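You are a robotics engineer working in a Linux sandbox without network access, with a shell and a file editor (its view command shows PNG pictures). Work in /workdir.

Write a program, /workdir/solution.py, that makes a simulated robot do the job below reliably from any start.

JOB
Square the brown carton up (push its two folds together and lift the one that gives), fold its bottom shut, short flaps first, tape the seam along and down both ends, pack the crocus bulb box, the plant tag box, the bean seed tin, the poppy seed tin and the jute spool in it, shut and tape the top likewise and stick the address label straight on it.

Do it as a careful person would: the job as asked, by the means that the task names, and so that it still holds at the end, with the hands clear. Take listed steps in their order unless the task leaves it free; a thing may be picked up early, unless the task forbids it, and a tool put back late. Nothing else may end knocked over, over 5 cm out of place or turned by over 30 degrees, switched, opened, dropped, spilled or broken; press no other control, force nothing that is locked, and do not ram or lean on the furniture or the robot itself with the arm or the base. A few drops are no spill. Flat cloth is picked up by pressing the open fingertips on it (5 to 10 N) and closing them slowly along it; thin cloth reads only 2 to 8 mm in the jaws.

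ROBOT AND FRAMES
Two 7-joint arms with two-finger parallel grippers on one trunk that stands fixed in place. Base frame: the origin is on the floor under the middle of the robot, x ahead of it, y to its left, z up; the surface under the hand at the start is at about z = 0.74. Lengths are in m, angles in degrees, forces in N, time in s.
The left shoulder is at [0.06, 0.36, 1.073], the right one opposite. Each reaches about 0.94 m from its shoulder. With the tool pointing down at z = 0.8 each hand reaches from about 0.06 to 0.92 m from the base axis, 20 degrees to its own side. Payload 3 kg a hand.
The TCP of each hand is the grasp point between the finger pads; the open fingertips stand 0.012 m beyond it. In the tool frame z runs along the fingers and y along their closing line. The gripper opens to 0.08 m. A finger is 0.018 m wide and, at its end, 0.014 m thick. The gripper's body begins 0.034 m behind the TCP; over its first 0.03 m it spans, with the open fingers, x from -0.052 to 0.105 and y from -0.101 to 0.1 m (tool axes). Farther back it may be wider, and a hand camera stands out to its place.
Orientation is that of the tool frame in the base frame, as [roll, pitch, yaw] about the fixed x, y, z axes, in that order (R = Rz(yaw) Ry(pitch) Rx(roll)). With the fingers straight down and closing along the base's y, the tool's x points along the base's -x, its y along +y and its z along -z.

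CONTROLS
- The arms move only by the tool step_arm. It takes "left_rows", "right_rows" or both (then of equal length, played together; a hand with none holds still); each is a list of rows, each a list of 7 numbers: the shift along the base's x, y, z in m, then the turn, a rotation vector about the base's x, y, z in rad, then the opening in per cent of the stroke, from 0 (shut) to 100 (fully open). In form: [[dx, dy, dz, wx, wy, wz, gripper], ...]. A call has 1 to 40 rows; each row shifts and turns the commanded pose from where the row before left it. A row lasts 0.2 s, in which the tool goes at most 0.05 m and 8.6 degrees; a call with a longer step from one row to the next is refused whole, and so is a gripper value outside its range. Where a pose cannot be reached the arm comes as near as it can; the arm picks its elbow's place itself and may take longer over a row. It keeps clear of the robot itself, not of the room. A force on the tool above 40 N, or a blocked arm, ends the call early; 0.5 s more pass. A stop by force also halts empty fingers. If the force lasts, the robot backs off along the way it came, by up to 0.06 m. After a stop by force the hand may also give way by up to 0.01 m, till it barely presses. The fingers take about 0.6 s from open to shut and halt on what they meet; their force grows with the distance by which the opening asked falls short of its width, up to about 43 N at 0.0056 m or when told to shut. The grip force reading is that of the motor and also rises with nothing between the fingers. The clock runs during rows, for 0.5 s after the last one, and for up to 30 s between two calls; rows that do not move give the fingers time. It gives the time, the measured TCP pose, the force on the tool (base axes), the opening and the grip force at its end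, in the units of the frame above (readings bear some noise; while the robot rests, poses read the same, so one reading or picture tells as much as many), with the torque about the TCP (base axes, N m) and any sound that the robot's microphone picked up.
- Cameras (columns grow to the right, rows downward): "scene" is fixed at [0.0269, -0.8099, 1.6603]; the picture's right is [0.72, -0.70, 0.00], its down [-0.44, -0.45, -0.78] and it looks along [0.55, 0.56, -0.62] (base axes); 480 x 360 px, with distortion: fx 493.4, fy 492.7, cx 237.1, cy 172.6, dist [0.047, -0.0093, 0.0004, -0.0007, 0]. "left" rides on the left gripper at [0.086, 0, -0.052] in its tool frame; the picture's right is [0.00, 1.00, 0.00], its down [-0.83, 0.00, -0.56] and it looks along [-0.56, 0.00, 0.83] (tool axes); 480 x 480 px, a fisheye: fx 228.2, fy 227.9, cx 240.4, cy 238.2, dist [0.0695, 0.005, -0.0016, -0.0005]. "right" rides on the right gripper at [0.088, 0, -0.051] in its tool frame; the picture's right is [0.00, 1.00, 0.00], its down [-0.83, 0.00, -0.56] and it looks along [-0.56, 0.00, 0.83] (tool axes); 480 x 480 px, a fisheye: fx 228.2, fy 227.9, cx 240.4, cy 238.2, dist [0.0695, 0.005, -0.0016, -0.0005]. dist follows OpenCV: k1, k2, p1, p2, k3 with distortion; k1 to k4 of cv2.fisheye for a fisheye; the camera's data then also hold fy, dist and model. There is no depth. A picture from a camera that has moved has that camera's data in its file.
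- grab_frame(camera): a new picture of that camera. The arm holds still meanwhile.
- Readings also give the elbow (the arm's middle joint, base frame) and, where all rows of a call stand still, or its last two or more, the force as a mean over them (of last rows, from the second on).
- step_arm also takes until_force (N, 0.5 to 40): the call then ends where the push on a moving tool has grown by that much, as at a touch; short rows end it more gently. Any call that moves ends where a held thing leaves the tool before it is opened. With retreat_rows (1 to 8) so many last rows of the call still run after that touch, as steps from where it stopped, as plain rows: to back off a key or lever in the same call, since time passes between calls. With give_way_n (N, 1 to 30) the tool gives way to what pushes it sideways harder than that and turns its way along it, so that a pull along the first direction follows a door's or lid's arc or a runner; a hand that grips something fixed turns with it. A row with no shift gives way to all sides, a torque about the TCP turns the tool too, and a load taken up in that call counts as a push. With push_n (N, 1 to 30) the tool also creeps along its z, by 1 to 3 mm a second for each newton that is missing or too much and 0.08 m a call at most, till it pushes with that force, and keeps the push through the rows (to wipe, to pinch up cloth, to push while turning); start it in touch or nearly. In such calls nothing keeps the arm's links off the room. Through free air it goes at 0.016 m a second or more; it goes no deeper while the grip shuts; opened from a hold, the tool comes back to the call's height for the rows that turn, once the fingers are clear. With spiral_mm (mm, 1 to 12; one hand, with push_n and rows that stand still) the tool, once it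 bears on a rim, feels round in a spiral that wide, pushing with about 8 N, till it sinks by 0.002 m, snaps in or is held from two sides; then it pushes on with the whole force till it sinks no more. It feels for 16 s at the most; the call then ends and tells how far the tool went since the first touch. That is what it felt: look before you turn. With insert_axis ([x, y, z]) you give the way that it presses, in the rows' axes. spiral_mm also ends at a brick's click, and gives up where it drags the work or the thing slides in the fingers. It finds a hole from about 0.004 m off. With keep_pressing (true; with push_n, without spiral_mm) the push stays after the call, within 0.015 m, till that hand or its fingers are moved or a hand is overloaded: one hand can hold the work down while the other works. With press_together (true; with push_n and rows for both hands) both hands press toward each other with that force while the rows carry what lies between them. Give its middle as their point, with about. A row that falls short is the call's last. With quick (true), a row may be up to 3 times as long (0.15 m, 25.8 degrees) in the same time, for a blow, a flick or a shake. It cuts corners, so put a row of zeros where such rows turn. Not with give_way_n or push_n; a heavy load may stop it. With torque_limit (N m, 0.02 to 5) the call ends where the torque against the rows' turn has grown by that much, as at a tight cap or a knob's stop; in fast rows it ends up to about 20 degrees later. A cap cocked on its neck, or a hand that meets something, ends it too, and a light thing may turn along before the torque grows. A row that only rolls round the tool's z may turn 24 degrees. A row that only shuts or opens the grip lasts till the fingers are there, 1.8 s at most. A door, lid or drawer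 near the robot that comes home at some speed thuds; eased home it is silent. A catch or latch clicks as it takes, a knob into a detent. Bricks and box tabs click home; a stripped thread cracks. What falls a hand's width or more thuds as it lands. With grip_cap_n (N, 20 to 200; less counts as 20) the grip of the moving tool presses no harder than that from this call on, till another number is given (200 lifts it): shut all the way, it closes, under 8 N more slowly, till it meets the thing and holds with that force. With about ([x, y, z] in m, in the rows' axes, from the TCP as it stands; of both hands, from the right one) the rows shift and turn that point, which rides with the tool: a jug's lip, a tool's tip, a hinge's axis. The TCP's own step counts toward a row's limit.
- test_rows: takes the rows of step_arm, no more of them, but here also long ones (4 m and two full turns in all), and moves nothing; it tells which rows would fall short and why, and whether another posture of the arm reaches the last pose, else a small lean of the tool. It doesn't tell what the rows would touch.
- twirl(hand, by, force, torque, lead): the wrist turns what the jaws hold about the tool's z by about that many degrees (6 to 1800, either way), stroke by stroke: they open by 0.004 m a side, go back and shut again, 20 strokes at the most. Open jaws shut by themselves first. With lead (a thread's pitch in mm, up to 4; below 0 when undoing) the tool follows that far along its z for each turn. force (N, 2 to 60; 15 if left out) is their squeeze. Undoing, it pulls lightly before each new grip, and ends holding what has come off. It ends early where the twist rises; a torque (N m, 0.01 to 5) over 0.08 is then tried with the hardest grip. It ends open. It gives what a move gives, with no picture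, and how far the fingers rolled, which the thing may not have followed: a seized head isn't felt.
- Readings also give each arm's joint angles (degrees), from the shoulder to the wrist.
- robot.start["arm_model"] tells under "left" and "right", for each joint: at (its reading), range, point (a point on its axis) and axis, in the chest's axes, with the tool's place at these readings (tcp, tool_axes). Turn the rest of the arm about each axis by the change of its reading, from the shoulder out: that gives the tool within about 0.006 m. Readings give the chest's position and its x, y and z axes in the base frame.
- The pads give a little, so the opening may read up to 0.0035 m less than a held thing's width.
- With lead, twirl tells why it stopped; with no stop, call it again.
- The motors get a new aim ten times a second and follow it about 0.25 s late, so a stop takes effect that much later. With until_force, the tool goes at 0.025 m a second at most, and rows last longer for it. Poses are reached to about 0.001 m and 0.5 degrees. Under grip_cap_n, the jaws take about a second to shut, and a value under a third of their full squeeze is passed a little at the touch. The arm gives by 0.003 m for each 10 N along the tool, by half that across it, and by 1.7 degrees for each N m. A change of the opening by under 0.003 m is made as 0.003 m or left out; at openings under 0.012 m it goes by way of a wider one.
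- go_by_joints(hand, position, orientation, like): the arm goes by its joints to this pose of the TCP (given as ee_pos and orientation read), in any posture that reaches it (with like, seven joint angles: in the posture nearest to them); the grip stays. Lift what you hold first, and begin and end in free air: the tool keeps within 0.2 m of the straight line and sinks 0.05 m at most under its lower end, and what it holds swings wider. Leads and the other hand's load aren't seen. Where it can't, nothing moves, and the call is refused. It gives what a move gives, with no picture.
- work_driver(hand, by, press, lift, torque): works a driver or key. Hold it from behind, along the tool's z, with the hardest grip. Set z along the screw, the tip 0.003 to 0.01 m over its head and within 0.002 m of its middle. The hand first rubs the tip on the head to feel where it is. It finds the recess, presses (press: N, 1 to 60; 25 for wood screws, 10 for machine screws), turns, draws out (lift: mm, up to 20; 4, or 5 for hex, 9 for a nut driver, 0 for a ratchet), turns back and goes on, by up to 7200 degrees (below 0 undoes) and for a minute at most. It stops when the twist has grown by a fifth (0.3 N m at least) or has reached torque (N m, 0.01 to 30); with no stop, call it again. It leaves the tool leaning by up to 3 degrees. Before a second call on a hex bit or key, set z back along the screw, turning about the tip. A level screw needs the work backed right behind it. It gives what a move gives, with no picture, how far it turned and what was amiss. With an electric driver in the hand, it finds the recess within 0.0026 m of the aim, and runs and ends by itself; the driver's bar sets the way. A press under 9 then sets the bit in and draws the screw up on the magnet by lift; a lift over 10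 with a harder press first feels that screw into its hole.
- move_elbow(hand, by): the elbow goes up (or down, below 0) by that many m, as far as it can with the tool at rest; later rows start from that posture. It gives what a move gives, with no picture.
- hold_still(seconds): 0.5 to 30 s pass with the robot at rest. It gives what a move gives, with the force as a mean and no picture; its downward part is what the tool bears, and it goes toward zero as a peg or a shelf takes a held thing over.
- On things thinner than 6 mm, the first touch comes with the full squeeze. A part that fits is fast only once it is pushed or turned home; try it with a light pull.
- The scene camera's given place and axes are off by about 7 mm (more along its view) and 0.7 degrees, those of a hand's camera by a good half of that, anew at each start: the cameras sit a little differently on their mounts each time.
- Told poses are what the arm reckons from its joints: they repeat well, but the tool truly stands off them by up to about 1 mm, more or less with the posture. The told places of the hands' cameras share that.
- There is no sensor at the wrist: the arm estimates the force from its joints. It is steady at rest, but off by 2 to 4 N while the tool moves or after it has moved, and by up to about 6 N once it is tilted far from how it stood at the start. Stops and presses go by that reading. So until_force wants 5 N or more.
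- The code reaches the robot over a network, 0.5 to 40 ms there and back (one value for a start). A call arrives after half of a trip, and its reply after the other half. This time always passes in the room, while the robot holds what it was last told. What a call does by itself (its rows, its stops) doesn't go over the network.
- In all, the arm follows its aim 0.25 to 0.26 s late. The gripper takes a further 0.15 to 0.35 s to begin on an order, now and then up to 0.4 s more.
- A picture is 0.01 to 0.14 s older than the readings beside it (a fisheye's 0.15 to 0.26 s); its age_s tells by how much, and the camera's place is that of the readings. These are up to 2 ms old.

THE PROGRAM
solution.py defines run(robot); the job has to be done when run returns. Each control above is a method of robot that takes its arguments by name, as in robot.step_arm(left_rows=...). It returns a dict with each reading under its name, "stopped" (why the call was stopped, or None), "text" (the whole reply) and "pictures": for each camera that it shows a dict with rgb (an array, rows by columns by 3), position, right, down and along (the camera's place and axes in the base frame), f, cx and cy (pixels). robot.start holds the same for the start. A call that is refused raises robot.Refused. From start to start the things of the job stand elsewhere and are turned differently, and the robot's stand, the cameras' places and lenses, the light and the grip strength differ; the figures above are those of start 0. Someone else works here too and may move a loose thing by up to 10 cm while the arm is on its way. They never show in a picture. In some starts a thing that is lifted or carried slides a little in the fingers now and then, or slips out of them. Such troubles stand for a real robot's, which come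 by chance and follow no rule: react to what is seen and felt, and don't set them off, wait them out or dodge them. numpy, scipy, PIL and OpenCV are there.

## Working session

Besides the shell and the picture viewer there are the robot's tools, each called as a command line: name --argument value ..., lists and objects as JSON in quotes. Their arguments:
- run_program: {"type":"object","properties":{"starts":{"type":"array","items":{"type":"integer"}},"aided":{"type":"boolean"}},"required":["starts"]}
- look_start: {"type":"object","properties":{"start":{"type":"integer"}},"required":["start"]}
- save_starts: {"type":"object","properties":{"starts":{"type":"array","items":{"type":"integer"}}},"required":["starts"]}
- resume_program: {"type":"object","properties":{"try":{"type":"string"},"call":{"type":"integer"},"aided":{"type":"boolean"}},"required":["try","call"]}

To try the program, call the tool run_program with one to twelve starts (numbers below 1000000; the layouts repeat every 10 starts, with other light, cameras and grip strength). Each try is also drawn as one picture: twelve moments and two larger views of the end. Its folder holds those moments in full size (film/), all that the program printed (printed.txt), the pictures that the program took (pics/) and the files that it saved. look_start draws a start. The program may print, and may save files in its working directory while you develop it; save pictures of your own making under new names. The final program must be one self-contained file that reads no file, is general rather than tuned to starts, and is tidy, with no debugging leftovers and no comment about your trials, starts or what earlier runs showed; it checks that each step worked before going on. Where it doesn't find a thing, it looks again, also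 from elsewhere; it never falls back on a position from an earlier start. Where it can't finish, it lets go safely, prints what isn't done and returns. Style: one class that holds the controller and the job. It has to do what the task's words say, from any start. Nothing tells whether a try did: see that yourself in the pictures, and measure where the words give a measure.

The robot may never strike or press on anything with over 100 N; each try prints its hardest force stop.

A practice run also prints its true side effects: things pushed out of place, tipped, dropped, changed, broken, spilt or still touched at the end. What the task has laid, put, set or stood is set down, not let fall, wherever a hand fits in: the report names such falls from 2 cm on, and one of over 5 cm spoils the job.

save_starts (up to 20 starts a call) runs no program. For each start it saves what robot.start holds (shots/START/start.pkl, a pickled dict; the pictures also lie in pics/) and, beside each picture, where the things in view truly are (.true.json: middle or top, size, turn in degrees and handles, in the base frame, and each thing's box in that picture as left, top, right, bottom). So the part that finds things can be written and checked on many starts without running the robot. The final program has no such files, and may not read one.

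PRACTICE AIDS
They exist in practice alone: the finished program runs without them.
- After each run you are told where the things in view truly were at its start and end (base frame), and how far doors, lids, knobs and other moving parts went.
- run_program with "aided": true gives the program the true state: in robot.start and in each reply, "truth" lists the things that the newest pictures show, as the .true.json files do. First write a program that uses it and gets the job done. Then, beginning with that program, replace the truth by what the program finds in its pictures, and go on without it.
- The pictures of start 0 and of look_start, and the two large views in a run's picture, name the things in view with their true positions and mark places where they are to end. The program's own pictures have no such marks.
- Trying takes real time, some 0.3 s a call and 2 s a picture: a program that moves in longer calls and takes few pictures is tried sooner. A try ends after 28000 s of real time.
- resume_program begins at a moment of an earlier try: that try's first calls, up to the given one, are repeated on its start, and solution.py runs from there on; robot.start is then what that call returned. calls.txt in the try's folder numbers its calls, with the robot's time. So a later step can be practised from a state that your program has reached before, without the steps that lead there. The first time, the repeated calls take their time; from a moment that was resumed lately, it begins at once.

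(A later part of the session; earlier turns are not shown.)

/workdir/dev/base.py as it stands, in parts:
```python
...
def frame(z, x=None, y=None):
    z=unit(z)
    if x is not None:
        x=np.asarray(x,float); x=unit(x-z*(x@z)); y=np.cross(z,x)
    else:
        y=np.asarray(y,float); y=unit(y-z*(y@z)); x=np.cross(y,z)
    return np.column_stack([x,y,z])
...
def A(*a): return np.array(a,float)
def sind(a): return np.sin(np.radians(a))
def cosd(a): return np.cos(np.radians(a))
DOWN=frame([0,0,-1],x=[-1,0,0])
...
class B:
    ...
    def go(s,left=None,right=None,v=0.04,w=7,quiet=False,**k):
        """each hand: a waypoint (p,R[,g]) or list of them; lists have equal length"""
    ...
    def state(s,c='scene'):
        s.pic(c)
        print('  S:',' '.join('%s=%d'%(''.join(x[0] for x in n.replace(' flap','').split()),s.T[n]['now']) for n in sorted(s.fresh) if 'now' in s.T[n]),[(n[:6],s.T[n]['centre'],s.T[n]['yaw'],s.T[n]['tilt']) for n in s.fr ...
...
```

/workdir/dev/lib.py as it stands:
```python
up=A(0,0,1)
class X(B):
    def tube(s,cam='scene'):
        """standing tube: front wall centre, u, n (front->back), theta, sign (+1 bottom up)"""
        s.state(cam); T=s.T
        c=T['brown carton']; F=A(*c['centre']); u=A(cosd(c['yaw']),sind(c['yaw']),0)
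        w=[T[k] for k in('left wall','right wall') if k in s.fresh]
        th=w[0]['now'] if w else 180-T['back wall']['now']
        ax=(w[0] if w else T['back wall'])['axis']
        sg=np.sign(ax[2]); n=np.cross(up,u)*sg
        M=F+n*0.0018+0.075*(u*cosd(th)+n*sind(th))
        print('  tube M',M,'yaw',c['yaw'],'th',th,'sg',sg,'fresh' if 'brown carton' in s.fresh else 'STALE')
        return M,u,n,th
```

```bash
cd /workdir; cat runs/023_start6/log.txt | cut -c1-150; tail -1 runs/023_start6/calls.txt;  python3 dev/vis.py 023 4 0.7 ' -4:'
```

```text
  S: bb=-33 bw=91 fb=-33 lb=0 lw=88 rb=0 rt=0 rw=88 [('brown ', [0.635, -0.243, 0.866], -16.0, 90)]
  tube M [ 0.6584 -0.1699  0.866 ] yaw -16.0 th 88.2 sg 1.0 fresh
l t 135.7 [ 0.5215 -0.1307  1.0331] e [ 0.1 -0.1  0.1] 0.4 F [-0.8, 1.0, -0.9] w 0.0 [22, 27, 30, 91, -15, 66, 39]
r t 135.7 [ 0.7952 -0.2091  1.033 ] e [-0.2  0.  -0. ] 0.1 F [1.5, 1.5, 1.4] w 0.0 [-8, 46, 33, 63, -24, 78, -142]
l t 137.0 [ 0.5208 -0.1307  0.9823] e [-0.6 -0.1 -0.7] 0.4 F [-0.4, -0.5, 0.0] w 0.0 [23, 29, 29, 95, -16, 60, 40]
r t 137.0 [ 0.7955 -0.2092  0.984 ] e [ 0.1 -0.1  1. ] 0.1 F [-1.0, 1.8, 1.1] w 0.0 [-9, 47, 32, 67, -24, 72, -142]
l t 139.2 [ 0.5672 -0.1436  0.982 ] e [-1.7  0.6  1. ] 0.1 F [-4.8, 0.0, 3.4] w 0.0 [25, 34, 26, 88, -20, 57, 40]
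r t 139.2 [ 0.7486 -0.1969  0.9834] e [ 0.7 -1.4  2.4] 0.4 F [2.8, 1.3, 1.4] w 0.0 [-17, 44, 42, 77, -26, 74, -138]
  S: bb=-33 bw=91 fb=-33 lb=26 lt=0 lw=88 rb=26 rw=88 [('brown ', [0.634, -0.244, 0.866], -16.0, 90)]
l t 141.2 [ 0.5901 -0.1511  0.9617] e [-3.  0.  1.] 0.6 F [-4.1, -1.1, 1.4] w 0.0 [26, 36, 23, 88, -25, 50, 43]
r t 141.2 [ 0.7242 -0.1902  0.963 ] e [ 0.4 -1.6  2.3] 0.1 F [3.6, 1.1, 3.1] w 0.0 [-19, 46, 46, 78, -25, 78, -137]
  S: bb=-33 bw=90 fb=-33 lb=55 lt=0 lw=89 rb=54 rw=89 [('brown ', [0.634, -0.244, 0.866], -17.0, 90)]
l t 142.6 [ 0.6001 -0.1533  0.9404] e [-1.8  0.4  3. ] 0.4 F [-0.5, 0.8, 4.3] w 0.0 [26, 39, 23, 88, -30, 46, 46]
r t 142.6 [ 0.7149 -0.1861  0.9402] e [-0.  -0.   2.8] 0.4 F [-1.2, 1.0, 3.7] w 0.0 [-19, 48, 45, 79, -24, 78, -137]
  S: bb=-33 bw=90 fb=-33 lb=76 lt=0 lw=89 rb=76 rw=89 [('brown ', [0.636, -0.244, 0.866], -16.0, 90)]
l t 144.0 [ 0.6021 -0.1532  0.9283] e [-0.9  0.8  3.1] 0.3 F [1.9, -1.0, 5.8] w 0.0 [26, 40, 22, 88, -30, 44, 46]
r t 144.0 [ 0.7134 -0.1852  0.9274] e [-0.5  0.6  2.2] 0.3 F [-1.9, 1.7, 4.4] w 0.0 [-19, 48, 45, 80, -24, 77, -137]
  S: bb=-33 bw=90 fb=-33 lb=90 lw=89 rb=91 rt=0 rw=89 [('brown ', [0.636, -0.243, 0.866], -16.0, 90)]
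l t 145.3 [ 0.601  -0.1526  0.9169] e [-0.4  0.9  4.1] 0.4 F [-0.8, 1.1, 5.7] w 0.0 [27, 41, 22, 89, -30, 43, 47]
r t 145.3 [ 0.7147 -0.1853  0.9159] e [-0.8  0.9  3.1] 0.4 F [-4.6, 0.8, 6.4] w 0.0 [-18, 49, 44, 80, -25, 75, -137]
  S: bb=-35 bw=90 fb=-33 lb=104 lw=89 rb=105 rt=0 rw=89 [('brown ', [0.636, -0.243, 0.866], -16.0, 90)]
l t 146.7 [ 0.5978 -0.1519  0.9068] e [0.1 0.5 4.6] 0.4 F [2.3, -0.1, 6.1] w 0.0 [27, 41, 21, 90, -31, 41, 48]
r t 146.7 [ 0.718  -0.1862  0.9068] e [-1.2  1.1  4.6] 0.7 F [-5.6, 1.3, 8.8] w 0.0 [-18, 50, 44, 80, -25, 74, -137]
  S: bb=-44 bw=90 fb=-42 lb=117 lt=0 lw=89 rb=116 rw=89 [('brown ', [0.636, -0.243, 0.866], -16.0, 90)]
l t 150.4 [ 0.5905 -0.1508  0.9616] e [-2.6  0.3  0.9] 0.4 F [-0.5, -0.5, -2.6] w 0.0 [26, 37, 24, 88, -26, 50, 44]
r t 150.4 [ 0.7241 -0.1889  0.9609] e [ 0.3 -0.3  0.2] 0.3 F [-0.5, 1.4, 0.4] w 0.0 [-18, 46, 45, 79, -24, 77, -137]
  S: bb=-33 bw=91 fb=-33 lb=59 lw=88 rb=59 rt=0 rw=88 [('brown ', [0.636, -0.244, 0.866], -16.0, 90)]
l t 151.4 [ 0.5813 -0.1474  1.0389] e [-2.1  1.   0.9] 0.4 F [-0.6, -1.5, 0.9] w 0.0 [25, 30, 26, 86, -23, 58, 41]
r t 151.4 [ 0.7334 -0.1914  1.0379] e [-0.  -0.  -0.1] 0.3 F [-0.5, 2.1, 0.7] w 0.0 [-16, 44, 45, 69, -22, 88, -139]
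  S: bb=-33 bw=91 fb=-33 lb=59 lw=88 rb=59 rt=0 rw=88 [('brown ', [0.636, -0.244, 0.866], -16.0, 90)]
  tube M [ 0.6585 -0.1706  0.866 ] yaw -16.0 th 88.9 sg 1.0 fresh
  S: bb=-33 bw=91 fb=-33 lb=59 lw=88 rb=59 rt=0 rw=88 [('brown ', [0.636, -0.244, 0.866], -16.0, 90)]
145 151.4 s grab_frame
/workdir/runs/023_start6 ['171_scene', '173_scene', '175_scene', '176_left']
```

View /workdir/v/m.png

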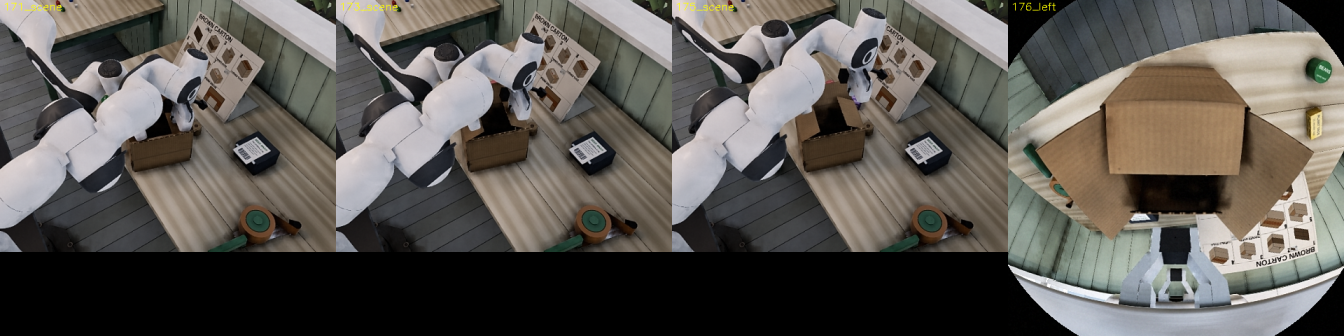

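```bash
cd /workdir
cat > dev/e1.py <<'EOF'
def run(robot):
    b=X(robot); Z=0.74
    def path(W,**k): b.go([w[0] for w in W],[w[1] for w in W],**k)
    M,u,n,th=b.tube()
    def hands(f,off=0,dz=0,r=0.05):
        out=[]; tilt=np.clip(f*0.4,0,32)
        for s in (1,-1):
            w=s*n; d=up*cosd(f)-w*sind(f); nn=w*cosd(f)+up*sind(f)
            R=frame(-up*cosd(tilt)-w*sind(tilt),x=w)
            c=A(M[0],M[1],Z+0.1775+dz)+0.075*w+r*d+nn*(0.0035+off)
            out.append((c-R@A(0,0,0.012)+nn*(0.009*abs(R[:,0]@nn)),R,70))
        return out
    b.go((A(0.55,0.05,1.08),DOWN),(A(0.68,-0.35,1.08),None))
    b.go(*hands(0,0.06,0.08)); b.go(*hands(0,0.06),v=0.02); b.go(*hands(0,0.0),v=0.01); b.state()
    prev=0
    for f in (10,20,35,60,80,90,96):
        path([hands(x) for x in np.linspace(prev,f,4)[1:]],v=0.005); b.state(); prev=f
    b.state(L)
EOF
cat dev/base.py dev/lib.py dev/e1.py > solution.py
```

```text
(no output)
```

resume_program --try "023_start6" --call 145 --aided true

```text
start 6: the program ran to its end; ended at 164 s after 12 calls; force stops 1, the hardest at 46 N; side effects: seed carton back bottom is still touched; seed carton front bottom is still touched; picture: runs/024_start6/film.png
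truly, at the start (base frame, m): brown carton middle [0.626, -0.173, 0.742], turned -84.0 degrees; crocus bulb box middle [0.869, -0.008, 0.76], turned -49.0 degrees; brown carton inside top [0.582, -0.178, 0.818], turned -84.0 degrees; plant tag box middle [0.745, 0.189, 0.752], turned 18.0 degrees; bean seed tin middle [0.597, 0.163, 0.756], turned 68.0 degrees; poppy seed tin middle [0.841, 0.138, 0.754], turned 164.0 degrees; jute spool middle [0.836, -0.171, 0.76], turned 46.0 degrees; address label middle [0.922, -0.396, 0.815], turned -90.0 degrees; brown carton back bottom flap middle [0.554, -0.332, 0.751], turned to 0.0 degrees (shut 90.0, open 0.0); brown carton front bottom flap middle [0.538, -0.183, 0.742], turned to 0.0 degrees (shut 90.0, open 0.0); brown carton left bottom flap middle [0.538, -0.147, 0.748], turned to 0.0 degrees (shut 90.0, open 0.0); brown carton back wall middle [0.642, -0.322, 0.751], turned to 178.0 degrees (shut 90.0, open 0.0); brown carton left top flap middle [0.707, -0.129, 0.748], turned to 0.0 degrees (shut 90.0, open 0.0); brown carton left wall middle [0.622, -0.138, 0.748], turned to 2.0 degrees (shut 90.0, open 0.0); brown carton right wall middle [0.646, -0.357, 0.744], turned to 2.0 degrees (shut 90.0, open 0.0); brown carton front top flap middle [0.714, -0.163, 0.742], turned to 0.0 degrees (shut 90.0, open 0.0)
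truly, at the end (base frame, m): brown carton middle [0.639, -0.242, 0.867], turned -16.0 degrees; plant tag box middle [0.745, 0.189, 0.752], turned 18.0 degrees; bean seed tin middle [0.597, 0.163, 0.756], turned 68.0 degrees; jute spool middle [0.836, -0.171, 0.76], turned 46.0 degrees; address label middle [0.922, -0.396, 0.815], turned -90.0 degrees; brown carton front bottom flap middle [0.64, -0.238, 0.956], turned to 5.2 degrees (shut 90.0, open 0.0); brown carton back bottom flap middle [0.68, -0.097, 0.955], turned to 5.2 degrees (shut 90.0, open 0.0); brown carton back wall middle [0.681, -0.094, 0.866], turned to 90.1 degrees (shut 90.0, open 0.0); brown carton right bottom flap middle [0.736, -0.189, 0.933], turned to 59.9 degrees (shut 90.0, open 0.0); brown carton left bottom flap middle [0.584, -0.146, 0.933], turned to 60.0 degrees (shut 90.0, open 0.0); brown carton right wall middle [0.767, -0.198, 0.867], turned to 89.9 degrees (shut 90.0, open 0.0); brown carton left wall middle [0.552, -0.137, 0.867], turned to 89.9 degrees (shut 90.0, open 0.0); brown carton front top flap middle [0.638, -0.242, 0.778], turned to -0.4 degrees (shut 90.0, open 0.0); brown carton right top flap middle [0.767, -0.199, 0.782], turned to 0.0 degrees (shut 90.0, open 0.0); brown carton left top flap middle [0.552, -0.137, 0.782], turned to -0.1 degrees (shut 90.0, open 0.0); label feeder middle [0.948, -0.396, 0.777], turned -90.0 degrees
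truly, parts that move: brown carton back bottom flap turns from 90 (shut) to 0 (open) degrees: 0 at the start, -44.1 to 5.4 on the way, 5.2 at the end; brown carton front bottom flap turns from 90 (shut) to 0 (open) degrees: 0 at the start, -42.1 to 5.4 on the way, 5.2 at the end; brown carton left bottom flap turns from 90 (shut) to 0 (open) degrees: 0 at the start, 0 to 117.1 on the way, 60 at the end; brown carton back wall turns from 90 (shut) to 0 (open) degrees: 178 at the start, 90.1 to 178 on the way, 90.1 at the end; brown carton left top flap turns from 90 (shut) to 0 (open) degrees: 0 at the start, -0.1 to 0 on the way, -0.1 at the end; brown carton left wall turns from 90 (shut) to 0 (open) degrees: 2 at the start, 2 to 89.9 on the way, 89.9 at the end; brown carton right wall turns from 90 (shut) to 0 (open) degrees: 2 at the start, 2 to 89.9 on the way, 89.9 at the end; brown carton front top flap turns from 90 (shut) to 0 (open) degrees: 0 at the start, -0.4 to 0.3 on the way, -0.4 at the end
```

```bash
cd /workdir; cat runs/024_start6/log.txt | cut -c1-150; tail -1 runs/024_start6/calls.txt;  python3 dev/vis.py 024 4 0.7 ' -4:'
```

```text
  S: bb=-33 bw=91 fb=-33 lb=59 lt=0 lw=88 rb=59 rw=88 [('brown ', [0.636, -0.244, 0.866], -16.0, 90)]
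  tube M [ 0.6585 -0.1706  0.866 ] yaw -16.0 th 88.9 sg 1.0 fresh
l t 153.4 [0.5497 0.0499 1.0805] e [-0.3 -0.1  0.5] 0.3 F [-2.2, 0.2, 0.1] w 0.0 [9, 6, 24, 111, -2, 64, 34]
r t 153.4 [ 0.6787 -0.3502  1.0797] e [-1.3 -0.2 -0.3] 0.0 F [-0.6, 2.2, 0.5] w 0.0 [-40, 27, 50, 89, -16, 85, -152]
l t 157.3 [ 0.6986 -0.0291  1.0603] e [-0.6 -0.3  0.8] 0.1 F [0.2, -0.7, 2.7] w 0.0557 [12, 44, 34, 60, -23, 81, -65]
r t 157.3 [ 0.6172 -0.3114  1.0598] e [-0.7  1.   0.3] 0.2 F [-0.4, 2.6, 1.3] w 0.0559 [-37, 4, 43, 117, -3, 60, -67]
l t 158.6 [ 0.6984 -0.0289  0.9797] e [-0.8 -0.1  0.2] 0.0 F [-1.1, -1.3, 0.3] w 0.0557 [10, 46, 32, 69, -24, 71, -64]
r t 158.6 [ 0.6171 -0.3111  0.9795] e [-0.8  1.3  0. ] 0.1 F [-0.4, 1.7, 0.7] w 0.0559 [-35, 11, 41, 122, -9, 50, -62]
l t 160.3 [ 0.6827 -0.0853  0.9873] e [0.  1.2 7.8] 0.5 F [1.4, 2.3, 14.1] w 0.0554 [18, 51, 32, 59, -24, 76, -61]
r t 160.3 [ 0.6339 -0.2536  0.9869] e [-0.5  1.1  7.4] 0.8 F [-4.3, -0.8, 18.1] w 0.0561 [-32, 16, 44, 116, -13, 54, -54]
  S: bb=0 bw=91 fb=0 ft=0 lb=59 lw=88 rb=59 rw=88 [('brown ', [0.636, -0.243, 0.866], -16.0, 90)]
l t 161.6 [ 0.6822 -0.0901  0.9801] e [ 1.8  4.4 -0.7] 0.8 F [2.3, 8.3, 2.0] w 0.0557 [16, 51, 33, 61, -23, 73, -61]
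r t 161.6 [ 0.6357 -0.2503  0.9798] e [-1.  -3.6 -1. ] 0.4 F [-3.6, -6.8, 0.9] w 0.0559 [-33, 16, 45, 118, -11, 49, -56]
  S: bb=5 bw=90 fb=5 ft=0 lb=60 lw=89 rb=59 rw=89 [('brown ', [0.638, -0.244, 0.866], -16.0, 90)]
l t 162.8 [ 0.6855 -0.089   0.9802] e [ 7.6 14.  -0.1] 1.2 F [7.2, 26.8, 2.5] w 0.0557 [14, 51, 34, 63, -21, 70, -62]
r t 162.8 [ 0.6375 -0.2495  0.9793] e [ -1.7 -11.3  -1. ] 1.1 F [-8.6, -26.8, 3.8] w 0.0559 [-35, 16, 46, 119, -7, 47, -59]
  S: bb=5 bw=90 fb=5 ft=0 lb=60 lw=89 rb=59 rw=89 [('brown ', [0.638, -0.242, 0.866], -16.0, 90)]
   !! ['stopped in row 3 (left hand): the force on the tool passed its limit at 46 N (the readings are from after the stop); the commanded pose is now
   ABORT stopped in row 3 (left hand): the force on the tool passed its limit at 46 N (the readings are from after the stop); the commanded pose is no
  S: bb=5 bw=90 fb=5 ft=0 lb=60 lw=89 rb=59 rw=89 [('brown ', [0.639, -0.242, 0.867], -16.0, 90)]
157 163.9 s grab_frame
/workdir/runs/024_start6 ['186_scene', '188_scene', '190_scene', '192_scene']
```

View /workdir/v/m.png

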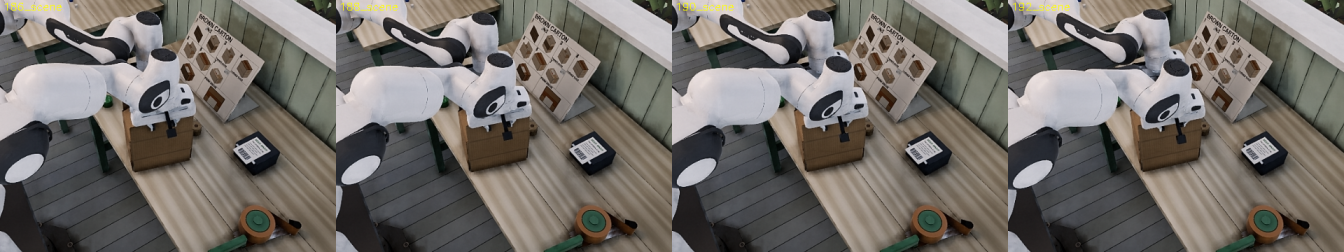

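```bash
cd /workdir
cat > dev/e1.py <<'EOF'
def run(robot):
    b=X(robot); Z=0.74
    M,u,n,th=b.tube(); O=A(M[0],M[1],0.917)
    def flap(s,f,off=0,dz=0,r=0.06,tilt=30,g=70):
        w=s*n; d=up*cosd(f)-w*sind(f); nn=w*cosd(f)+up*sind(f)
        R=frame(-up*cosd(tilt)-w*sind(tilt),x=w)
        c=O+dz*up+0.075*w+r*d+nn*(0.0035+off)
        return (c-R@A(0,0,0.012)+nn*(0.009*abs(R[:,0]@nn)),R,g)
    def hold(dz):
        R=frame(-up*cosd(12)+n*sind(12),x=n)
        return (O+0.055*n+dz*up-R@A(0,0,0.012),R,100)
    b.go((A(0.55,0.05,1.08),DOWN),(A(0.68,-0.35,1.08),None))
    b.go(hold(0.1),flap(-1,-33,0.02,0.08)); b.go(hold(0.045),flap(-1,-33,0.02),v=0.02)
    b.go(left=hold(0.02),v=0.008); b.state()
    b.go(left=hold(-0.004),v=0.008); b.state()
    for f0,f1 in((-33,0),(0,25),(25,50)):
        b.go(right=[flap(-1,x) for x in np.linspace(f0,f1,4)],v=0.008); b.state()
    b.go(left=hold(0.1),v=0.02); b.state()
    b.go(right=[flap(-1,x) for x in np.linspace(50,90,5)]+[flap(-1,90,-0.005)],v=0.008); b.state()
    b.go(left=[flap(1,-33,0.02,0.08),flap(1,-33,0.02)])
    b.go(left=[flap(1,x) for x in np.linspace(-33,45,7)],v=0.008); b.state()
    b.go(left=[flap(1,x,r=0.06) for x in np.linspace(45,90,5)]+[flap(1,90,-0.005)],v=0.008); b.state(); b.state(L)
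EOF
cat dev/base.py dev/lib.py dev/e1.py > solution.py
```

```text
(no output)
```

resume_program --try "023_start6" --call 145 --aided true

```text
start 6: the program ran to its end; ended at 158 s after 4 calls; force stops 0; side effects: none; picture: runs/025_start6/film.png
truly, at the start (base frame, m): brown carton middle [0.626, -0.173, 0.742], turned -84.0 degrees; crocus bulb box middle [0.869, -0.008, 0.76], turned -49.0 degrees; brown carton inside top [0.582, -0.178, 0.818], turned -84.0 degrees; plant tag box middle [0.745, 0.189, 0.752], turned 18.0 degrees; bean seed tin middle [0.597, 0.163, 0.756], turned 68.0 degrees; poppy seed tin middle [0.841, 0.138, 0.754], turned 164.0 degrees; jute spool middle [0.836, -0.171, 0.76], turned 46.0 degrees; address label middle [0.922, -0.396, 0.815], turned -90.0 degrees; brown carton back bottom flap middle [0.554, -0.332, 0.751], turned to 0.0 degrees (shut 90.0, open 0.0); brown carton front bottom flap middle [0.538, -0.183, 0.742], turned to 0.0 degrees (shut 90.0, open 0.0); brown carton left bottom flap middle [0.538, -0.147, 0.748], turned to 0.0 degrees (shut 90.0, open 0.0); brown carton back wall middle [0.642, -0.322, 0.751], turned to 178.0 degrees (shut 90.0, open 0.0); brown carton left top flap middle [0.707, -0.129, 0.748], turned to 0.0 degrees (shut 90.0, open 0.0); brown carton left wall middle [0.622, -0.138, 0.748], turned to 2.0 degrees (shut 90.0, open 0.0); brown carton right wall middle [0.646, -0.357, 0.744], turned to 2.0 degrees (shut 90.0, open 0.0); brown carton front top flap middle [0.714, -0.163, 0.742], turned to 0.0 degrees (shut 90.0, open 0.0)
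truly, at the end (base frame, m): brown carton middle [0.636, -0.244, 0.866], turned -16.0 degrees; plant tag box middle [0.745, 0.189, 0.752], turned 18.0 degrees; bean seed tin middle [0.597, 0.163, 0.756], turned 68.0 degrees; jute spool middle [0.836, -0.171, 0.76], turned 46.0 degrees; address label middle [0.922, -0.396, 0.815], turned -90.0 degrees; brown carton back bottom flap middle [0.686, -0.077, 0.949], turned to -33.0 degrees (shut 90.0, open 0.0); brown carton front bottom flap middle [0.63, -0.264, 0.949], turned to -33.3 degrees (shut 90.0, open 0.0); brown carton left bottom flap middle [0.582, -0.149, 0.932], turned to 59.9 degrees (shut 90.0, open 0.0); brown carton right bottom flap middle [0.734, -0.191, 0.932], turned to 59.9 degrees (shut 90.0, open 0.0); brown carton back wall middle [0.68, -0.097, 0.866], turned to 91.1 degrees (shut 90.0, open 0.0); brown carton left wall middle [0.55, -0.139, 0.866], turned to 88.9 degrees (shut 90.0, open 0.0); brown carton right wall middle [0.766, -0.201, 0.866], turned to 88.9 degrees (shut 90.0, open 0.0); brown carton back top flap middle [0.68, -0.097, 0.778], turned to 1.3 degrees (shut 90.0, open 0.0); brown carton front top flap middle [0.636, -0.243, 0.778], turned to 0.2 degrees (shut 90.0, open 0.0); brown carton left top flap middle [0.55, -0.139, 0.782], turned to -0.1 degrees (shut 90.0, open 0.0); brown carton right top flap middle [0.765, -0.201, 0.782], turned to 0.0 degrees (shut 90.0, open 0.0)
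truly, parts that move: brown carton back bottom flap turns from 90 (shut) to 0 (open) degrees: 0 at the start, -33 to 0 on the way, -33 at the end; brown carton front bottom flap turns from 90 (shut) to 0 (open) degrees: 0 at the start, -33.3 to 0 on the way, -33.3 at the end; brown carton left bottom flap turns from 90 (shut) to 0 (open) degrees: 0 at the start, 0 to 59.9 on the way, 59.9 at the end; brown carton back wall turns from 90 (shut) to 0 (open) degrees: 178 at the start, 91.1 to 178 on the way, 91.1 at the end; brown carton left top flap turns from 90 (shut) to 0 (open) degrees: 0 at the start, -0.1 to 0 on the way, -0.1 at the end; brown carton left wall turns from 90 (shut) to 0 (open) degrees: 2 at the start, 2 to 88.9 on the way, 88.9 at the end; brown carton right wall turns from 90 (shut) to 0 (open) degrees: 2 at the start, 2 to 88.9 on the way, 88.9 at the end; brown carton front top flap turns from 90 (shut) to 0 (open) degrees: 0 at the start, 0 to 0.2 on the way, 0.2 at the end
```

```bash
cd /workdir; cat runs/025_start6/log.txt | cut -c1-170; tail -1 runs/025_start6/calls.txt;  python3 dev/vis.py 025 4 0.7 ' -8:'
```

```text
  S: bb=-33 bw=91 fb=-33 lb=59 lt=0 lw=88 rb=59 rw=88 [('brown ', [0.636, -0.244, 0.866], -16.0, 90)]
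  tube M [ 0.6585 -0.1706  0.866 ] yaw -16.0 th 88.9 sg 1.0 fresh
l t 153.3 [0.5497 0.05   1.0805] e [-0.3 -0.   0.5] 0.2 F [-2.0, 0.1, 0.0] w 0.0 [9, 5, 24, 111, -2, 64, 34]
r t 153.3 [ 0.6795 -0.3499  1.0803] e [-0.5  0.1  0.3] 0.0 F [-0.6, 2.1, 0.4] w 0.0 [-40, 28, 50, 88, -16, 85, -152]
   !! ['left hand out of reach, approached as far as the arm can: row 16 (row 16: the arm is stretched; short by 0.011 m and 5.0 degrees)']
   ABORT None
  S: bb=-33 bt=1 bw=91 fb=-33 lb=59 lw=88 rb=59 rw=88 [('brown ', [0.636, -0.244, 0.866], -16.0, 90)]
149 157.5 s grab_frame
/workdir/runs/025_start6 ['180_left', '181_scene', '184_scene']
```

View /workdir/v/m.png

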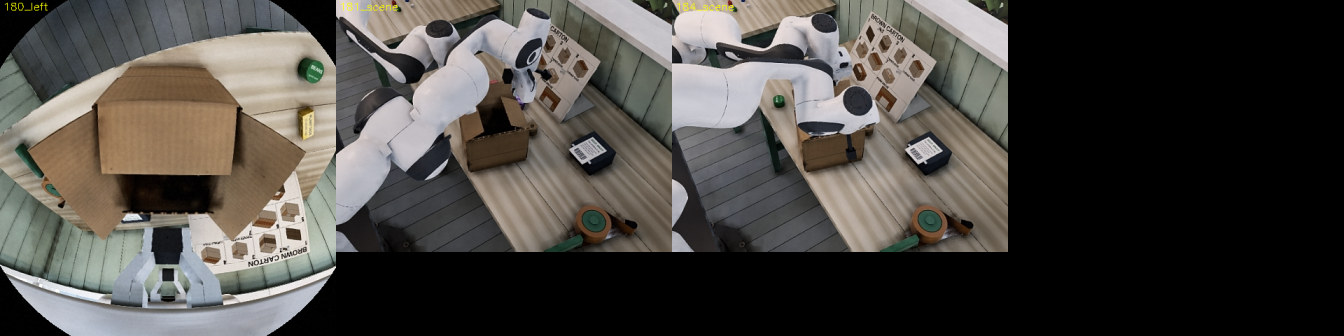

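```bash
cd /workdir; cat dev/base.py dev/lib.py dev/e1.py
```

```text
NO time creep seen (run 018; run 017 was propped by finger). Wall springback lying: max 34.7->7.6, 79.6->25.5, 109->46.8. Forces 1-3 N after buckle. Opening to 79 w left tilt 26 works (015), to 109 by lifting left side (016, end state call 38).
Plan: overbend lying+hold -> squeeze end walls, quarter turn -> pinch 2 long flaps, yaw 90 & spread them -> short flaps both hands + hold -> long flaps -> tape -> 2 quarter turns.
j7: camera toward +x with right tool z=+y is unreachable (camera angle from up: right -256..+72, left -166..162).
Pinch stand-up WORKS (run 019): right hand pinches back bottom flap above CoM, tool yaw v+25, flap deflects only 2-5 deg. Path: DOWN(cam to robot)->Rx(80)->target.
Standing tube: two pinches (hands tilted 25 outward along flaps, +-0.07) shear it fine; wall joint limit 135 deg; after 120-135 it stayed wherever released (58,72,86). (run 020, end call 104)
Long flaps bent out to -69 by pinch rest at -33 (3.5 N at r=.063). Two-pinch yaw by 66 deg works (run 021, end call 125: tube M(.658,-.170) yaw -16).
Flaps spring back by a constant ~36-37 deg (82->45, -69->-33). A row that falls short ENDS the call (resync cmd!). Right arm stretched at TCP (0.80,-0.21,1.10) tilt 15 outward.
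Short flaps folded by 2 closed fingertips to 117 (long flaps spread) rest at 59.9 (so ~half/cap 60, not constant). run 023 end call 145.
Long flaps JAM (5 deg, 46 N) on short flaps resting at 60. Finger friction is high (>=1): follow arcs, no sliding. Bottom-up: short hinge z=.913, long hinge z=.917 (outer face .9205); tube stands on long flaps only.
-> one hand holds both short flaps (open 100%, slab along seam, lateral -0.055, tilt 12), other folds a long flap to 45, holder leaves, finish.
import numpy as np, cv2, time
from scipy.spatial.transform import Rotation as Rot

import builtins
def print(*a,**k):
    with open('log.txt','a') as f: builtins.print(*a,file=f,**k)
def unit(v):
    v=np.asarray(v,float); return v/np.linalg.norm(v)
def frame(z, x=None, y=None):
    z=unit(z)
    if x is not None:
        x=np.asarray(x,float); x=unit(x-z*(x@z)); y=np.cross(z,x)
    else:
        y=np.asarray(y,float); y=unit(y-z*(y@z)); x=np.cross(y,z)
    return np.column_stack([x,y,z])
def rv(v): return Rot.from_rotvec(v).as_matrix()
def Rz(d): return rv([0,0,np.radians(d)])
def Ry(d): return rv([0,np.radians(d),0])
def Rx(d): return rv([np.radians(d),0,0])
def A(*a): return np.array(a,float)
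def sind(a): return np.sin(np.radians(a))
def cosd(a): return np.cos(np.radians(a))
DOWN=frame([0,0,-1],x=[-1,0,0])
np.set_printoptions(precision=4,suppress=True,linewidth=200)
L,R_='left','right'
class B:
    def __init__(s,robot):
        s.r=robot; s.last=robot.start; s.cmd={}; s.grip={}; s.T={}
        for h in (L,R_):
            s.cmd[h]=s.pose(h); w=s.last[h+'_grip_width']
            s.grip[h]=0 if s.last[h+'_finger_force']>8 else min(100,max(0,w/0.08*100))
        s.note(s.last)
    def note(s,o):
        for e in o.get('truth',[]): s.T[e['name'].replace('brown carton ','')]=e
    def pose(s,h):
        return np.array(s.last[h+'_ee_pos']), Rot.from_euler('xyz',s.last[h+'_orientation'],degrees=True).as_matrix()
    def go(s,left=None,right=None,v=0.04,w=7,quiet=False,**k):
        """each hand: a waypoint (p,R[,g]) or list of them; lists have equal length"""
        W={h:([x] if isinstance(x,tuple) else list(x)) for h,x in ((L,left),(R_,right)) if x is not None}
        cur={h:s.cmd[h] for h in W}; rows={h:[] for h in W}; ends={h:[] for h in W}
        for i in range(max(len(x) for x in W.values())):
            d={}; n=1
            for h in W:
                x=W[h][min(i,len(W[h])-1)]
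                p=cur[h][0] if x[0] is None else np.asarray(x[0],float); Q=cur[h][1] if len(x)<2 or x[1] is None else x[1]
                if len(x)>2 and x[2] is not None: s.grip[h]=x[2]
                r=Rot.from_matrix(Q@cur[h][1].T).as_rotvec(); d[h]=(p-cur[h][0],r)
                n=max(n,int(np.ceil(max(np.linalg.norm(d[h][0])/v,np.degrees(np.linalg.norm(r))/w)-1e-6)))
            for h in W:
                for j in range(n):
                    rows[h].append([float(x) for x in (*(d[h][0]/n),*(d[h][1]/n),s.grip[h])])
                    cur[h]=(cur[h][0]+d[h][0]/n,rv(d[h][1]/n)@cur[h][1]); ends[h].append(cur[h])
        N=len(next(iter(rows.values())))
        for i in range(0,N,40):
            o=s.last=s.r.step_arm(**{h+'_rows':rows[h][i:i+40] for h in W},**k); s.note(o)
            for h in W: s.cmd[h]=ends[h][min(i+39,N-1)]
            want=dict(s.cmd)
            extra=[l for l in o['text'].split('\n') if not any(l.startswith(x) for x in ('time','left_','right_','chest','left joints','right joints','stops so far'))]
            if extra: print('   !!',extra)
            bad=o['stopped'] or 'out of reach' in o['text']
            if bad or 'push_n' in k or 'give_way_n' in k:
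                for h in W: s.cmd[h]=s.pose(h)
            if bad:
                if 'until_force' not in k and not k.get('torque_limit'): print('   ABORT',o['stopped']); s.state(); raise SystemExit
                break
        if not quiet:
          for h in W:
            q,Q=s.pose(h); p,Rr=want[h]
            print(h[0],'t',o['time'],q,'e',np.round((q-p)*1000,1),round(np.degrees(Rot.from_matrix(Q@Rr.T).magnitude()),1),'F',o[h+'_contact_force'],'w',o[h+'_grip_width'],[round(x) for x in o[h+'_joint angles']])
        return o
    def move(s,h,p,R=None,g=None,**k): return s.go(**{h:(p,R,g)},**k)
    def rel(s,h,d,**k): return s.move(h,s.cmd[h][0]+d,**k)
    def pic(s,c):
        o=s.r.grab_frame(camera=c); s.note(o); s.fresh=[e['name'].replace('brown carton ','') for e in o.get('truth',[])]; return o['pictures'][c]
    def state(s,c='scene'):
        s.pic(c)
        print('  S:',' '.join('%s=%d'%(''.join(x[0] for x in n.replace(' flap','').split()),s.T[n]['now']) for n in sorted(s.fresh) if 'now' in s.T[n]),[(n[:6],s.T[n]['centre'],s.T[n]['yaw'],s.T[n]['tilt']) for n in s.fresh if n in('brown carton','green tape gun')])
    def campose(s,campos,target,up=(0,0,1)):
        a=unit(np.array(target)-np.array(campos))
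        C=frame(a,y=np.array(up,float))
        T=np.column_stack([[0,1,0],unit([-0.8265,0,-0.563]),unit([-0.563,0,0.8265])])
        R=C@T.T
        return np.array(campos)-R@np.array([0.087,0,-0.052]),R
    def look(s,h,campos,target,up=(0,0,1)):
        s.move(h,*s.campose(campos,target,up))
        return s.pic(h)
up=A(0,0,1)
class X(B):
    def tube(s,cam='scene'):
        """standing tube: front wall centre, u, n (front->back), theta, sign (+1 bottom up)"""
        s.state(cam); T=s.T
        c=T['brown carton']; F=A(*c['centre']); u=A(cosd(c['yaw']),sind(c['yaw']),0)
        w=[T[k] for k in('left wall','right wall') if k in s.fresh]
        th=w[0]['now'] if w else 180-T['back wall']['now']
        ax=(w[0] if w else T['back wall'])['axis']
        sg=np.sign(ax[2]); n=np.cross(up,u)*sg
        M=F+n*0.0018+0.075*(u*cosd(th)+n*sind(th))
        print('  tube M',M,'yaw',c['yaw'],'th',th,'sg',sg,'fresh' if 'brown carton' in s.fresh else 'STALE')
        return M,u,n,th
def run(robot):
    b=X(robot); Z=0.74
    M,u,n,th=b.tube(); O=A(M[0],M[1],0.917)
    def flap(s,f,off=0,dz=0,r=0.06,tilt=30,g=70):
        w=s*n; d=up*cosd(f)-w*sind(f); nn=w*cosd(f)+up*sind(f)
        R=frame(-up*cosd(tilt)-w*sind(tilt),x=w)
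        c=O+dz*up+0.075*w+r*d+nn*(0.0035+off)
        return (c-R@A(0,0,0.012)+nn*(0.009*abs(R[:,0]@nn)),R,g)
    def hold(dz):
        R=frame(-up*cosd(12)+n*sind(12),x=n)
        return (O+0.055*n+dz*up-R@A(0,0,0.012),R,100)
    b.go((A(0.55,0.05,1.08),DOWN),(A(0.68,-0.35,1.08),None))
    b.go(hold(0.1),flap(-1,-33,0.02,0.08)); b.go(hold(0.045),flap(-1,-33,0.02),v=0.02)
    b.go(left=hold(0.02),v=0.008); b.state()
    b.go(left=hold(-0.004),v=0.008); b.state()
    for f0,f1 in((-33,0),(0,25),(25,50)):
        b.go(right=[flap(-1,x) for x in np.linspace(f0,f1,4)],v=0.008); b.state()
    b.go(left=hold(0.1),v=0.02); b.state()
    b.go(right=[flap(-1,x) for x in np.linspace(50,90,5)]+[flap(-1,90,-0.005)],v=0.008); b.state()
    b.go(left=[flap(1,-33,0.02,0.08),flap(1,-33,0.02)])
    b.go(left=[flap(1,x) for x in np.linspace(-33,45,7)],v=0.008); b.state()
    b.go(left=[flap(1,x,r=0.06) for x in np.linspace(45,90,5)]+[flap(1,90,-0.005)],v=0.008); b.state(); b.state(L)
```

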